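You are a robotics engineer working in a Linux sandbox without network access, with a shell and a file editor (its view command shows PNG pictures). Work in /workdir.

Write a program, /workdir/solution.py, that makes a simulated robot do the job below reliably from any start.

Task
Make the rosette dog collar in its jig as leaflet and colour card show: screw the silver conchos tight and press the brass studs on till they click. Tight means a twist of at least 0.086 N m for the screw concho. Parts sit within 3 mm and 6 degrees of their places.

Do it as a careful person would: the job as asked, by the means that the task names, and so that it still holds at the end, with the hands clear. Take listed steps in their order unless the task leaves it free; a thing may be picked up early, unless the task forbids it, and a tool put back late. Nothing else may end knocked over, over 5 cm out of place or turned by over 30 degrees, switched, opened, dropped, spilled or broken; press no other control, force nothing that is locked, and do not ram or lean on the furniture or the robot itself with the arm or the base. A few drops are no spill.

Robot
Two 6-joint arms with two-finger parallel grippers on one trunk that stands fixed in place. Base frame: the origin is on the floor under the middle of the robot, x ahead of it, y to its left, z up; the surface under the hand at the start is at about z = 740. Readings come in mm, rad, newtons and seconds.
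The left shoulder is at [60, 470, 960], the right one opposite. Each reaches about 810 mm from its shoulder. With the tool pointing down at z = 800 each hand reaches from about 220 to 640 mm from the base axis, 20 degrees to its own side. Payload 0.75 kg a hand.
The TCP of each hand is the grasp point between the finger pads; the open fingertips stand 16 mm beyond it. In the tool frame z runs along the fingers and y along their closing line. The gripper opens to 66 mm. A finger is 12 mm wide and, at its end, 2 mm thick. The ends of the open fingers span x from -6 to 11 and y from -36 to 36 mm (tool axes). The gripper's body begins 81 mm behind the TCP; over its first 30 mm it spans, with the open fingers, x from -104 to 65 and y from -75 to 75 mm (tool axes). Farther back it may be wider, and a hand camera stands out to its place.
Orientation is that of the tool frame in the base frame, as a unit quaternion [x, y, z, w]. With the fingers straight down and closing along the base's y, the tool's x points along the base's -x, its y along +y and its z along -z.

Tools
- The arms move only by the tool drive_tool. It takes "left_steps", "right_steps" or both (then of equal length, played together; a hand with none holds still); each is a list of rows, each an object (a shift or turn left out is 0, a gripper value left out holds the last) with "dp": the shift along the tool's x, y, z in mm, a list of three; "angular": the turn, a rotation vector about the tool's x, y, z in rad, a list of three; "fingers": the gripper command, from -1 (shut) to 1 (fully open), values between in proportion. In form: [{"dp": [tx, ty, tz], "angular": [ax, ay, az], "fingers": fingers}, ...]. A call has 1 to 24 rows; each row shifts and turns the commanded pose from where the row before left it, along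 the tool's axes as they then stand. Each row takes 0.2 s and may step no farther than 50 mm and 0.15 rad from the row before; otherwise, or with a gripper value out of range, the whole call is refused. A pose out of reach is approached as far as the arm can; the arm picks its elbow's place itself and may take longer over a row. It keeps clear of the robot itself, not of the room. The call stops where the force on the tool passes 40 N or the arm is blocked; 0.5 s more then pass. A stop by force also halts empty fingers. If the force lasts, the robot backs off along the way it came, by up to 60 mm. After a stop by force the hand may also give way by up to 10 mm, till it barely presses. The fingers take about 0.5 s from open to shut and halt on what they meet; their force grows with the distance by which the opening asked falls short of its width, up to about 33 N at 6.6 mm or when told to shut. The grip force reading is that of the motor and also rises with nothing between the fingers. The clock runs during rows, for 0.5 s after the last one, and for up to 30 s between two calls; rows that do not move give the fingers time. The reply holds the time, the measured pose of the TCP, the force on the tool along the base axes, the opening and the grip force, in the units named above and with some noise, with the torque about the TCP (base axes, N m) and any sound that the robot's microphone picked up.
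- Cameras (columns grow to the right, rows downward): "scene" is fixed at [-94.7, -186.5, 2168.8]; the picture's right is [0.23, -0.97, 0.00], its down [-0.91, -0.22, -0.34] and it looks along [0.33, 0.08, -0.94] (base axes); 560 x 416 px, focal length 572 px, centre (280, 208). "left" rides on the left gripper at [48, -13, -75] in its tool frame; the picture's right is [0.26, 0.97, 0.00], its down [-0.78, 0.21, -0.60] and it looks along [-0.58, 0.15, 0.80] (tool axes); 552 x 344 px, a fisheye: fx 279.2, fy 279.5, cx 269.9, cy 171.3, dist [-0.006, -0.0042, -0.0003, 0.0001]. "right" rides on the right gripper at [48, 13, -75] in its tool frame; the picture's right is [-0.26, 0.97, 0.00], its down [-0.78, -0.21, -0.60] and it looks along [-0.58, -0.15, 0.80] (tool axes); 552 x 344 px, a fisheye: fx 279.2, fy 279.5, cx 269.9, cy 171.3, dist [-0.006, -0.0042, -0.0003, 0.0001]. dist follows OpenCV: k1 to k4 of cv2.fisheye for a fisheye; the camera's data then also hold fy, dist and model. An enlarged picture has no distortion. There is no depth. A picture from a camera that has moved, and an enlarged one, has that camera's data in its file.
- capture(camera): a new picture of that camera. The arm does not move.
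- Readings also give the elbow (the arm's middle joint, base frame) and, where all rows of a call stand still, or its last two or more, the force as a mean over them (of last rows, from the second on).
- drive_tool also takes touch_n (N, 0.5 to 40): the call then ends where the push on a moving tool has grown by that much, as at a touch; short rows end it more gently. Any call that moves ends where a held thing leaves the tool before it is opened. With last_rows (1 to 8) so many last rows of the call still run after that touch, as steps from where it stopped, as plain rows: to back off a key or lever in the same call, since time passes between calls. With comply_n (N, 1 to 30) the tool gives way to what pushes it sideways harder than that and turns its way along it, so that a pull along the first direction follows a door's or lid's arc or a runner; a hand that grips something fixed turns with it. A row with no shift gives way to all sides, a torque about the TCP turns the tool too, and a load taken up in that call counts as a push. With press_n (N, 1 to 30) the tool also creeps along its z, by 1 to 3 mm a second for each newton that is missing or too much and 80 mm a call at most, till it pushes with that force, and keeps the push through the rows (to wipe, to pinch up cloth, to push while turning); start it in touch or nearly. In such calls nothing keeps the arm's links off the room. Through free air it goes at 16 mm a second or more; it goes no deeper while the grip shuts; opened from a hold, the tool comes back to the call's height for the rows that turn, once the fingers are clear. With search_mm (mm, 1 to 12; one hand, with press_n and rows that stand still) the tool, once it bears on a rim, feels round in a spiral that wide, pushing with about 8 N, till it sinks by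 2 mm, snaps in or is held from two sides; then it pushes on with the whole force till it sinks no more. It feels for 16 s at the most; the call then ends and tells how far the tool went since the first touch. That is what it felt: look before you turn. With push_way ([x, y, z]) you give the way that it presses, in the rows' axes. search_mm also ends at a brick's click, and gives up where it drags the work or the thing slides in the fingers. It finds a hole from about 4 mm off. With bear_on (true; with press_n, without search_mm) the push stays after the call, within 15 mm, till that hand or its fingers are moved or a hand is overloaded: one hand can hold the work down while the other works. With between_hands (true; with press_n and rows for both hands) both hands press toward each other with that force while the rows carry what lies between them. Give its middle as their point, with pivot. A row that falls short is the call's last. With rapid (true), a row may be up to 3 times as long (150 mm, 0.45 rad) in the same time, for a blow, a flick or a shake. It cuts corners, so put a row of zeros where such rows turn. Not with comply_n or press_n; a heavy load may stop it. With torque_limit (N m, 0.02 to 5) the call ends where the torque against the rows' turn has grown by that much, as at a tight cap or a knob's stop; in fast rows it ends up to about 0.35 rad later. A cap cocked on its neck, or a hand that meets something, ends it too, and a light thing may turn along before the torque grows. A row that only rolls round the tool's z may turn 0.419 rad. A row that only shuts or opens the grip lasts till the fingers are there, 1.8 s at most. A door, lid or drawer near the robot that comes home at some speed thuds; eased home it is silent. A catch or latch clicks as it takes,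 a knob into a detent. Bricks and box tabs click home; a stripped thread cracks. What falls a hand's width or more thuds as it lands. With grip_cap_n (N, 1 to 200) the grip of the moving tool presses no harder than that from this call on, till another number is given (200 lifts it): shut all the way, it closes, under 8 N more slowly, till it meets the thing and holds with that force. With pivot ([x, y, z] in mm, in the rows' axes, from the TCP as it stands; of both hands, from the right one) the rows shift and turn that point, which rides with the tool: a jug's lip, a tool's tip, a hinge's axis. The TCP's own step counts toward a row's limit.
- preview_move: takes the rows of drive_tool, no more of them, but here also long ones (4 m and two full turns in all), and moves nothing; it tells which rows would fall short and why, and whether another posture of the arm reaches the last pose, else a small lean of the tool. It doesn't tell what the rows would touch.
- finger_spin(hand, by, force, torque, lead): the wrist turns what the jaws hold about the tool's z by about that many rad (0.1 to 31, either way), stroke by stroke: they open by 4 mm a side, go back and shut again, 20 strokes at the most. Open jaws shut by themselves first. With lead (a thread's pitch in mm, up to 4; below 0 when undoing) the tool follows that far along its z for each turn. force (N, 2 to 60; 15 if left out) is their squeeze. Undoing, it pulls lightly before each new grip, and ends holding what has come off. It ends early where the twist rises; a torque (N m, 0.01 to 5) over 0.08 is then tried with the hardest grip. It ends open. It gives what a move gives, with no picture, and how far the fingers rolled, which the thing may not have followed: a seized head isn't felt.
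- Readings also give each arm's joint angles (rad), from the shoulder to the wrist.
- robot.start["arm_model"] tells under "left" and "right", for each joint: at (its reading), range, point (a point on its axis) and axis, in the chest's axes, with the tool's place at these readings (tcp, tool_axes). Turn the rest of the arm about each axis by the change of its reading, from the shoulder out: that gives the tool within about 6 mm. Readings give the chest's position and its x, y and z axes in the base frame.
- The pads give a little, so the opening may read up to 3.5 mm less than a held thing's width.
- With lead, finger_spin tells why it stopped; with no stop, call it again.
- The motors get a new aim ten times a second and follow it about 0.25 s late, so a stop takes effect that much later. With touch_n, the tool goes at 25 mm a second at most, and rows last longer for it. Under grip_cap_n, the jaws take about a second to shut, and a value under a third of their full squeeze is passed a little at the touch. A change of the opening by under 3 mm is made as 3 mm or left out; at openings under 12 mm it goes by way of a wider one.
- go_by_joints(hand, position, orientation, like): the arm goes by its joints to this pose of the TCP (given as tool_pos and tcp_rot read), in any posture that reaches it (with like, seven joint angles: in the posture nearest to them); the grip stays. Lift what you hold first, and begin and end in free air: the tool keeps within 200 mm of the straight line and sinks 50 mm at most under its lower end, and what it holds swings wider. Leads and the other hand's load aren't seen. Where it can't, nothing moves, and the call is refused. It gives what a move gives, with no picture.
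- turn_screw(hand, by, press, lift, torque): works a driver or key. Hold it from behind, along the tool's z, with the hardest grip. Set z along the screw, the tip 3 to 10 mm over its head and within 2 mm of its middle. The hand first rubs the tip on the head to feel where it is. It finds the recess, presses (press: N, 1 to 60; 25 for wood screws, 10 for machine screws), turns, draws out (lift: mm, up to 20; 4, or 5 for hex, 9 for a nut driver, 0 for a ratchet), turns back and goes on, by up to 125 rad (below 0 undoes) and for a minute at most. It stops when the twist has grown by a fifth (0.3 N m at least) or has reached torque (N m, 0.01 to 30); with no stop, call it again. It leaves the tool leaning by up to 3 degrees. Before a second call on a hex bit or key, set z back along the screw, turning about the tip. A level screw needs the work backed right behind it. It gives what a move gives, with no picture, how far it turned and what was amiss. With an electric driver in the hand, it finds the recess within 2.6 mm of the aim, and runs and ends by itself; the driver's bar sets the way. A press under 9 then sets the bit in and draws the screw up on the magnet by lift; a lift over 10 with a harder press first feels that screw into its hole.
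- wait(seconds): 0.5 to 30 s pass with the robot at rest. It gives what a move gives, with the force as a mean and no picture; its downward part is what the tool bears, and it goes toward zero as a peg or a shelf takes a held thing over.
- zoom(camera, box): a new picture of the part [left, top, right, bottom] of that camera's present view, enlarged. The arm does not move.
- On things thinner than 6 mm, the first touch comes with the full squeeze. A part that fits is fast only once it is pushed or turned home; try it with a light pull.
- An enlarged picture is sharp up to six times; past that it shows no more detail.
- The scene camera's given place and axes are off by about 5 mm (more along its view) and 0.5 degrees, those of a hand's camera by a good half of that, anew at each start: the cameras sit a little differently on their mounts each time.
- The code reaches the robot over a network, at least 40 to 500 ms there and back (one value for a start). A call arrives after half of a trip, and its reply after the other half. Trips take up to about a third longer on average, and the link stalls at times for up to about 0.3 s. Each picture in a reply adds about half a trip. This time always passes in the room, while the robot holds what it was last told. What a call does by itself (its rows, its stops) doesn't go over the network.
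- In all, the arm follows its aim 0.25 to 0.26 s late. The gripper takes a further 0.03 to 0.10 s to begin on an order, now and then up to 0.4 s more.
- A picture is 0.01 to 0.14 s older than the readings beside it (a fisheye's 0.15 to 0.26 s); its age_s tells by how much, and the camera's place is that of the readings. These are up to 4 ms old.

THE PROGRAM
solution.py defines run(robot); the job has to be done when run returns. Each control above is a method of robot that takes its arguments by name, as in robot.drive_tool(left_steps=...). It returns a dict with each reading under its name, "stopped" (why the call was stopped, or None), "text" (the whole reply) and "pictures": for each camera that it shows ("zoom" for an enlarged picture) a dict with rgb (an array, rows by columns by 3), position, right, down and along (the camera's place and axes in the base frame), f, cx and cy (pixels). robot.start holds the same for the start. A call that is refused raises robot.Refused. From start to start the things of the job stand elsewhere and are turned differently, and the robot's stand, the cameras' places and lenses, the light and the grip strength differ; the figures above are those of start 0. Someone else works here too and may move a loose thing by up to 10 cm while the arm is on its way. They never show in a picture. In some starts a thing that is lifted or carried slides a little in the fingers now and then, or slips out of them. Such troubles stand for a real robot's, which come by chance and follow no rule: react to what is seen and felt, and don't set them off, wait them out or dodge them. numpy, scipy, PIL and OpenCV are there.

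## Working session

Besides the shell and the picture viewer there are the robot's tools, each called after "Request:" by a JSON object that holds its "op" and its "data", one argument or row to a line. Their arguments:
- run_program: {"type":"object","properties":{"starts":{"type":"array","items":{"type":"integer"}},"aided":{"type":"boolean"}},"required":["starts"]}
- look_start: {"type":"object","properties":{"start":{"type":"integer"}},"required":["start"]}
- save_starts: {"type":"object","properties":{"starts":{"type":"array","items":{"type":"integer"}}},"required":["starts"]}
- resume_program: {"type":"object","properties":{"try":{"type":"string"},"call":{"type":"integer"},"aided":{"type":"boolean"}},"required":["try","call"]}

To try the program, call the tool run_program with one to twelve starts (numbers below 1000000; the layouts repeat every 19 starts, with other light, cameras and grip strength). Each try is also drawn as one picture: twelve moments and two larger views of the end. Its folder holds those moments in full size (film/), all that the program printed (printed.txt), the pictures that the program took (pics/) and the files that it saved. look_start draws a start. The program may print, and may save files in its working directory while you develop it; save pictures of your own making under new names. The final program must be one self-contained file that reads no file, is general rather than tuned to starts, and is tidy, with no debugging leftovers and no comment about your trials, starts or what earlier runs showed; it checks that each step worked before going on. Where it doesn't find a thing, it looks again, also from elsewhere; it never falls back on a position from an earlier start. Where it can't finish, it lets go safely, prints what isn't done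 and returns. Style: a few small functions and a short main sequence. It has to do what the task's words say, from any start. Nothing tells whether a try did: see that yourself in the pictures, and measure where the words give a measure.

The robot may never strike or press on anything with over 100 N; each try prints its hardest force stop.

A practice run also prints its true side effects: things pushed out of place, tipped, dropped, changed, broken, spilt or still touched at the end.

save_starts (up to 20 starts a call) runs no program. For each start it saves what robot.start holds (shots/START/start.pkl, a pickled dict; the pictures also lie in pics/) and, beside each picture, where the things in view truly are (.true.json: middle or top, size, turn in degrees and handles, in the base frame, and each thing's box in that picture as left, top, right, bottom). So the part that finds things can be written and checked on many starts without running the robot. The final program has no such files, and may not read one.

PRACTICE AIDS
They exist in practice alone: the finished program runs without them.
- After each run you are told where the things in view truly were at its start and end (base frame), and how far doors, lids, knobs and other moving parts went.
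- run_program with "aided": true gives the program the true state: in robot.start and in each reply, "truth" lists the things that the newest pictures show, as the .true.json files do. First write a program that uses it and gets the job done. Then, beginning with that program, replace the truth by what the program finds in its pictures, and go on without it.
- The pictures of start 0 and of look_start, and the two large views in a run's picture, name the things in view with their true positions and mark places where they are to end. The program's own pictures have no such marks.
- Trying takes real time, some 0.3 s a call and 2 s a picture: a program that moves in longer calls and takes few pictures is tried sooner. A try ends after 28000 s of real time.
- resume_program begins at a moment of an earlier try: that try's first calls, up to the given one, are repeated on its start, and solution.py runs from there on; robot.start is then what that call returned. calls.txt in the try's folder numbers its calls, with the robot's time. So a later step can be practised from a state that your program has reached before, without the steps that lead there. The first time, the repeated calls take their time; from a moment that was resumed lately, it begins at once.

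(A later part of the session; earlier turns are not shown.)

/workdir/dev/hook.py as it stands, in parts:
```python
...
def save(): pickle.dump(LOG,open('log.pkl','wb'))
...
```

```bash
cd /workdir; cat src/d_plan.py src/i_fit.py
```

```text
# ---------------------------------------------------------------- postures and paths
def box_points(xs, ys, zs, step=14):
    spans = [np.linspace(a, b, int((b - a) / step) + 2) for a, b in (xs, ys, zs)]
    return np.stack(np.meshgrid(*spans), -1).reshape(-1, 3)


HAND_BODY = np.vstack([box_points((-22, 22), (-76, 76), (-102, -74)),       # finger rail
                       box_points((36, 66), (-26, 26), (-95, -64)),         # camera
                       box_points((-112, 66), (-24, 24), (-150, -106)),     # brackets
                       box_points((-36, 36), (-36, 36), (-240, -150), 36)])     # wrist
LEANS = np.radians([35, 42])     # leaning, the hands reach farther and their cameras look straight down
HOVER = TABLE + 47      # a part this high is well over the posts
CLEAR = TABLE + 57      # fingertips this high pass over everything but the cards
HEADINGS = np.radians(np.arange(-180, 180, 3))
CELLS = grid((470, 0), (430, 760), 2.0, TABLE)
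Way = namedtuple('Way', 'cost heading lean axes q')


def cell_values(chart, points):
    """What a chart of the table holds at some points."""
    index = np.rint((points[..., :2] - CELLS[0, 0, :2]) / 2).astype(int)
    return chart[tuple(np.moveaxis(np.clip(index, 0, np.array(chart.shape) - 1), -1, 0))]


def headroom(heights, points):
    """How far the lowest of some points is above what stands under it."""
    return (points[..., 2] - cell_values(heights, points)).min()


def joint_room(q):
    """How far a posture is from the joints' ends, the stretched elbow and the straight wrist."""
    return min(2 * (1.185 - q[1]), q[2] - 0.62, 2.8 - q[2], 2.97 - abs(q[3]), q[4] - 0.2, 2.07 - q[4], 3.0 - abs(q[5]))


def postures(arm, tip, heights, opening, leans=LEANS, headings=HEADINGS):
    """The ways to have the fingertips at a place, best first; those near a posture that was barred come late."""
    fingers = np.vstack([finger_points(opening, side, 3) for side in (-1, 1)]) - TIP
    ways = []
    for lean, heading in itertools.product(leans, headings):
        axes = leaning(heading, lean)
        q = arm.solve(tip, axes)
        room = joint_room(q)
        if room < 0 or joint_room(arm.solve(np.r_[tip[:2], max(tip[2], CLEAR)], axes)) < -0.03:
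            continue
        near = headroom(heights, tip + fingers @ axes.T + [0, 0, 2])
        body = headroom(heights, tip + (HAND_BODY - TIP) @ axes.T) - 6
        if body > 0:
            strain = 0.05 / (room + 0.05) + 0.6 * max(0, 1.25 - q[2]) + 0.3 * max(0, 0.6 - q[4])
            strain += sum(max(0, 3 - 6 * np.abs(q - barred).max()) for barred in arm.barred)
            ways.append(Way(strain + 2 / (body + 2) + 0.2 * max(0, -near) + 0.3 * lean, heading, lean, axes, q))
    return sorted(ways, key=lambda way: way.cost)


def easiest(choices):
    """The best arm and posture among each arm's postures."""
    require(any(choices.values()), 'the place is out of reach')
    return min(((arm, ways[0]) for arm, ways in choices.items() if ways), key=lambda choice: choice[1].cost)


def rise(arm):
    """Lift the hand straight up, clear of everything low."""
    tip = arm.true_pose()[0]
    if tip[2] < CLEAR - 4:
        arm.glide(np.r_[tip[:2], CLEAR])


def travel(arm, q, heights, opening=None):
    """Go to a high posture by the joints, arching over whatever is in the hand's way."""
    rise(arm)
    heights = np.maximum(heights, CLEAR - 18)
    hand = np.vstack([HAND_BODY] + [finger_points(opening or arm.width, side) for side in (-1, 1)]) - TIP
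    count = int(np.abs((q - arm.q) * [3, 3, 2, 1, 1, 1]).max() / 0.09) + 3
    shares = np.linspace(0, 1, count + 1)[1:, None]
    line = arm.q + (1 - np.cos(np.pi * shares)) / 2 * (q - arm.q)
    best = (-np.inf, line)
    for arch in np.arange(0, 0.8, 0.02):
        path = line + arch * np.sin(np.pi * shares).clip(0) ** 0.7 * [0, -1, 0.5, 0, 0, 0]
        path[:, 2] = np.minimum(path[:, 2], np.maximum(line[:, 2], 2.6))
        rooms = np.array([headroom(heights, p + hand @ r.T) for p, r in map(arm.true_pose, path)])
        best = max(best, (rooms.min(), path), key=lambda way: way[0])
        if rooms.min() > min(14, rooms[0] - 2, rooms[-1] - 2):
            break
    arm.follow(list(best[1]), opening)


def approach(arm, tip, axes, heights, opening=None):
    """Travel to above a pose and come straight down to it."""
    travel(arm, arm.solve(np.r_[tip[:2], max(tip[2], CLEAR)], axes), heights, opening)
    if tip[2] < CLEAR:
        arm.glide(tip, axes)


def thread(arm, tip, axes, depth, sure, least):
    """Lower a held thing over a post, whose top it meets at this pose; unless it surely sinks, rub round."""
    for radius in (0, 1.2, 2.2):
        if radius:
            arm.rub(tip, radius, 3)
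        sunk = depth - arm.lower(tip - depth * UP, axes)
        if sunk > sure:
            return
    require(sunk > least, 'the part does not find its post')

# ---------------------------------------------------------------- rosettes
def fit_rosette(bench, name, index, layer):
    """Thread a rosette on its post, with a petal along the strap as on the card; push it down if it hangs."""
    puts, drop = post_ways(bench, name, index), POST_TOPS[index] - LAYERS[layer]
    if (name, index) in bench.mounted:
        arm, way = easiest(puts)
        top = view_post(bench, arm, index, way)[1]
    else:
        hold, top, way = fetch(bench, name, index, puts)
        with hold:
            hold.hover(top, way)
            thread(hold.arm, *hold.pose(top, way), drop - 1.5, 4, 3)
        arm, bench.mounted[name, index] = hold.arm, hold.let_go()
    seat = top - drop * UP
    arm.glide(top + 12 * UP)
    rosette = check_mounted(bench, arm.zoom(seat, KINDS[name].radius + 7), name, index, seat + 3 * UP, 3.5, 8)
    if rosette.place[2] > seat[2] + 2:
        arm.glide(top + 4 * UP, opening=15)
        require(arm.lower(seat + 3 * UP, way.axes) < 4, f'the {name} rosette does not lie flat')


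# ---------------------------------------------------------------- conchos
def best_stroke(bench, arm, index, leans, lengths):
    """An arm's best clockwise stroke on a concho, as (cost, its postures); lengths count steps of heading."""
    tip, strokes = bench.post(index) - 1.5 * UP, []
    ways = {(way.lean, way.heading): way for way in postures(arm, tip, bench.heights(tip), 30, leans)}
    for lean, steps, first in itertools.product(leans, lengths, range(max(lengths), len(HEADINGS))):
        run = [ways.get((lean, HEADINGS[first - step])) for step in range(steps + 1)]
        if all(run) and np.abs(np.diff([way.q for way in run], axis=0)).max() < 0.2:
            strokes.append((max(way.cost for way in run) + 20 / steps, run))
    return min(strokes, key=lambda stroke: stroke[0], default=(np.inf, []))


def swing(arm, tip, way, opening, force=0):
    """Work the fingers, then turn the hand about the upright through its fingertips, bearing down meanwhile."""
    start, axes = arm.true_pose()
    sweep = wrapped(way.heading - heading_of(axes))
    shares = eased(int(max(abs(sweep) / 0.1, norm(tip - start) / 2)) + 2)
    path = [arm.solve(start + s * (tip - start), leaning(way.heading - (1 - s) * sweep, way.lean)) for s in shares]
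    arm.follow(path, opening, [force] * (len(path) - 1) + [0] if force else None)


def has_caught(hold, way):
    """Whether a held concho has taken its thread: then it does not follow a turn backward, to a given posture."""
    arm, part = hold.arm, hold.part
    swing(arm, arm.true_pose()[0], way, 0, 4)
    carried = hold.reckon().yaw
    require(part.sight(arm.zoom(part.place + 8 * UP, 16), 3, 2) > 0.3, 'the concho has slipped')
    hold.note()
    return abs(wrapped(part.yaw - carried, FLUTE)) > FLUTE / 5


def start_concho(bench, index):
    """Set a concho on its post, rubbing round till it takes the thread, and give it a first turn."""
    runs = {arm: best_stroke(bench, arm, index, LEANS, (6, 9))[1] for arm in bench.arms}
    hold, top, way = fetch(bench, 'concho', index, {arm: run[-1:] for arm, run in runs.items()})
    arm, tries = hold.arm, runs[hold.arm][::-3]
    with hold:
        hold.hover(top, way, 5.5)
        for radius, here, back in zip((0, 1.2, 2.2), tries, tries[1:]):
            if radius:
                arm.rub(hold.pose(top, here)[0], radius, 3)
            arm.lower(*hold.pose(top - 2 * UP, here))
            if has_caught(hold, back):
                break
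        else:
            raise Trouble(f'the concho does not take the thread of post {index + 1}')
    bench.mounted['concho', index] = hold.part
    swing(arm, arm.true_pose()[0], way, 0, 4)
    hold.let_go()


def crooked_rosette(view, index, top):
    """The lower one of the rosettes under a concho that have crept out of line with the strap, if there is one."""
    for colours, layer in zip((LARGE_COLOURS, SMALL_COLOURS), LAYERS):
        rosette = Part(colours[LONG.index(index)], top + (layer - POST_TOPS[index]) * UP)
        clarity, rosette.place, rosette.yaw = find_petals(view, rosette.kind.outline, rosette.place)
        if clarity > 0.35 and abs(rosette.yaw) > np.radians(3.3):
            return rosette


def straighten(arm, rosette, first, last, shift):
    """Take a rosette lightly by its edge and turn it back into line, within the concho's stroke."""
    sweep, width, tip = first.heading - last.heading, 2 * rosette.kind.radius, rosette.place + 0.6 * UP
    angle = min(abs(rosette.yaw), sweep)
    ends = [(tip, first), (tip + shift * angle / sweep, first._replace(heading=first.heading - angle))]
    (start, here), (end, there) = ends if rosette.yaw > 0 else ends[::-1]
    arm.grip(width + 8)
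    arm.settle(start + 4 * UP, leaning(here.heading, here.lean), 1.0)
    arm.lower(start, leaning(here.heading, here.lean))
    swing(arm, arm.true_pose()[0] + end - start, there, width - 2, 0.5)
    arm.glide(tip + 12 * UP, first.axes, opening=width + 8)


def drag_collar(arm, concho, home, way):
    """Drag the collar back into its groove by a concho, to where this posture saw it before."""
    pull = (home - concho.place) * [1, 1, 0]
    arm.grip(30)
    arm.settle(grip_point(concho), way.axes, 1.0)
    swing(arm, arm.true_pose()[0] + pull + unit(pull), way, 0, 4)
    raise Trouble('the collar had shifted in the jig')


def tighten(bench, arm, index, first, last):
    """Screw a concho down stroke by stroke, till it is seen to stand still under more twist than is asked for.

    Each stroke begins where the concho is and ends where it belongs, so that the collar keeps its place.
    The rosettes under it are kept in line for as long as they are loose."""
    def look():
        view = arm.zoom(concho.place + 8 * UP, 21)
        check_mounted(bench, view, 'concho', index, concho.place, 4, 3)
        return view

    end = view_mounted(bench, arm, 'concho', index, last)[0].place
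    concho, top = view_mounted(bench, arm, 'concho', index, first)
    shift = end - concho.place      # the two postures have the concho at slightly different places
    tip, stuck = concho.place + 3 * UP, 0
    home = bench.homes.setdefault((index, arm.side, first.heading, first.lean), concho.place)
    if norm((concho.place - home) * [0.75, 1, 0]) > 2.6:
        drag_collar(arm, concho, home, first)
    arm.grip(30)
    for _ in range(int(12 * 2 * np.pi / (first.heading - last.heading))):
        tip, yaw = np.r_[concho.place[:2], min(tip[2], concho.place[2] + 3)], concho.yaw
        if norm(arm.true_pose()[0] - tip) > 1.8:
            arm.settle(tip, first.axes, 1.0)
        swing(arm, np.r_[home[:2], arm.true_pose()[0][2]] + shift, last, 0, 4)
        firm = 17 < arm.width < 20 and arm.squeeze * SLIP_LEVER > TIGHT
        swing(arm, tip, first, 30)
        view = look()
        stuck = stuck + 1 if firm and abs(wrapped(concho.yaw - yaw, FLUTE)) < FLUTE / 5 else 0
        if stuck >= 3:
            return require(concho.place[2] < top[2] - 1.5, f'the concho on post {index + 1} jams before it is down')
        for _ in range(0 if stuck else 4):
            rosette = crooked_rosette(view, index, np.r_[concho.place[:2], top[2]])
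            if not rosette:
                break
            straighten(arm, rosette, first, last, shift)
            view = look()
    raise Trouble(f'the concho on post {index + 1} does not get tight')


def fit_concho(bench, index):
    """Start a concho and tighten it.

    The strokes end halfway between two flutes, so that it shows whether the concho follows, and they are short,
    so that the fingers do not wander off it when they slip."""
    if ('concho', index) not in bench.mounted:
        start_concho(bench, index)
    strokes = [(*best_stroke(bench, arm, index, (*LEANS, np.radians(46)), (4, 11)), arm) for arm in bench.arms]
    _, run, arm = min(strokes, key=lambda stroke: stroke[0])
    require(run, f'no hand can turn a concho on post {index + 1}')
    tighten(bench, arm, index, run[0], run[-1])


# ---------------------------------------------------------------- studs
def press(arm, most, slack):
    """Bear down ever harder, till there is a click or the fingers slide; gives how far they went."""
    start, slide = arm.true_pose()[0], np.zeros(3)
    for force in range(6, most + 1, 4):
        if not arm.clicked and norm(slide) < slack:
            arm.bear(force)
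            slide = arm.true_pose()[0] - start
    arm.relieve()
    return slide


def take_back(hold, index, complaint):
    """Lay a stud that is not well on its post back on the table."""
    del hold.bench.mounted['stud', index]
    with hold:
        raise Trouble(complaint)


def set_stud(bench, index, puts):
    """Fetch a stud, lower it over its post and press it on as it is held."""
    hold, top, way = fetch(bench, 'stud', index, puts)
    top = top - rz(way.heading) @ [0.6, 0, 0]       # the fingers run a little ahead as they go down
    with hold:
        hold.hover(top, way)
        thread(hold.arm, *hold.pose(top, way), 6, 2, 0.8)
    bench.mounted['stud', index], height = hold.part, hold.reckon().place[2]
    press(hold.arm, 18, 2)
    if not hold.arm.clicked and hold.reckon().place[2] > height + 1.2:
        take_back(hold, index, f'the stud came up from post {index + 1}')
    hold.let_go()


def upright_stud(bench, arm, index, way):
    """The stud on a post, if it looks round from above."""
    stud, top = view_mounted(bench, arm, 'stud', index, way)
    if stud.score < 0.78:
        stud.place[2] = top[2] - 2
        approach(arm, stud.place + 18 * UP, way.axes, bench.heights(), 27)
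        take_back(Hold(bench, arm, stud, way), index, f'the stud sat crooked on post {index + 1}')
    return stud


def touch_down(arm, spot, axes):
    """Set the fingertips down gently, and again where they miss their place."""
    aim = spot
    for _ in range(3):
        arm.settle(aim + 3.5 * UP, axes)
        arm.lower(aim, axes)
        miss = (arm.true_pose()[0] - spot) * [1, 1, 0]
        if norm(miss) < 0.8:
            return
        aim = aim - 0.6 * miss


def push_dome(bench, index, puts):
    """Press on a stud that sits loose on its post, with the nearly shut fingers just past the top of its dome.

    Where they slide off, they are set down a little farther the other way, and at last in another posture."""
    arm, way = easiest(puts)
    ahead, past = rz(way.heading)[:, 0], 1.2
    for _ in range(4):
        stud = upright_stud(bench, arm, index, way)
        arm.grip(5)
        touch_down(arm, stud.place + (stud.kind.height - 1.6) * UP + past * ahead, way.axes)
        past -= 0.8 * np.sign(press(arm, 22, 3.3) @ ahead)
        if arm.clicked:
            return
    arm.barred.append(way.q)


def fit_stud(bench, index):
    clicked, puts = lambda: any(arm.clicked for arm in bench.arms), post_ways(bench, 'stud', index)
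    if ('stud', index) not in bench.mounted:
        for arm in bench.arms:
            arm.clicked = False
        set_stud(bench, index, puts)
    if not clicked():
        push_dome(bench, index, puts)
    require(clicked(), f'the stud on post {index + 1} does not click')


# ---------------------------------------------------------------- the collar in its groove
def mark_collar(bench):
    """Note where two of the posts stand while the collar lies undisturbed."""
    bench.marks = []
    for index in (LONG[0], LONG[-1]):
        arm, way = easiest(post_ways(bench, 'concho', index))
        clarity, top = find_post(look_down(bench, arm, index, way), bench.post(index), (11, 11))
        require_seen(arm, clarity > 0.5, f'post {index + 1} does not show')
        bench.marks.append((index, arm, way, top))


def seat_collar(bench):
    """See by the outer conchos that the collar lies where it lay at first, and not aslant across its groove."""
    offsets = np.array([view_mounted(bench, arm, 'concho', index, way)[0].place - top
                        for index, arm, way, top in bench.marks])
    misses = norm(offsets * [0.75, 1, 0])
    if misses.max() > 1.7 or np.ptp(offsets[:, 0]) > 1.2:
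        index, arm, way, top = bench.marks[misses.argmax()]
        drag_collar(arm, view_mounted(bench, arm, 'concho', index, way)[0], top, way)
```

```bash
cd /workdir; python3 - <<'E'
from PIL import Image, ImageDraw
import glob
items=[(158,n) for n in '237_right 246_zoom 266_zoom 306_zoom 326_zoom'.split()]+[(153,'1389_zoom'),(153,'1403_zoom'),(153,'1383_right'),(166,'1503_zoom'),(166,'1518_zoom'),(166,'1499_right'),(166,'1545_zoom')]
W=Image.new('RGB',(1680,1400))
for i,(s,n) in enumerate(items):
    im=Image.open(f'runs/067_start{s}/pics/{n}.png').convert('RGB'); im.thumbnail((556,346))
    ImageDraw.Draw(im).text((4,4),f'{s} {n}',fill=(255,255,0))
    W.paste(im,((i%3)*560,(i//3)*350))
W.save('/tmp/m.png')
a=Image.open('runs/067_start153/film.png').crop((0,600,640,1000)).resize((1280,800)); b=Image.open('runs/067_start166/film.png').crop((0,600,640,1000)).resize((1280,800))
W=Image.new('RGB',(1280,1600)); W.paste(a,(0,0)); W.paste(b,(0,800)); W.save('/tmp/m2.png')
E
cat runs/067_start158/pics/246_zoom.json | head -c 900
```

```text
{"position": [321.0, 26.5, 851.8], "right": [0.9761, 0.1454, -0.1614], "down": [0.1564, -0.986, 0.0575], "along": [-0.1508, -0.0813, -0.9852], "f": 1126.5, "cx": 235.0, "cy": 444.2, "age_s": 0.189}
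```

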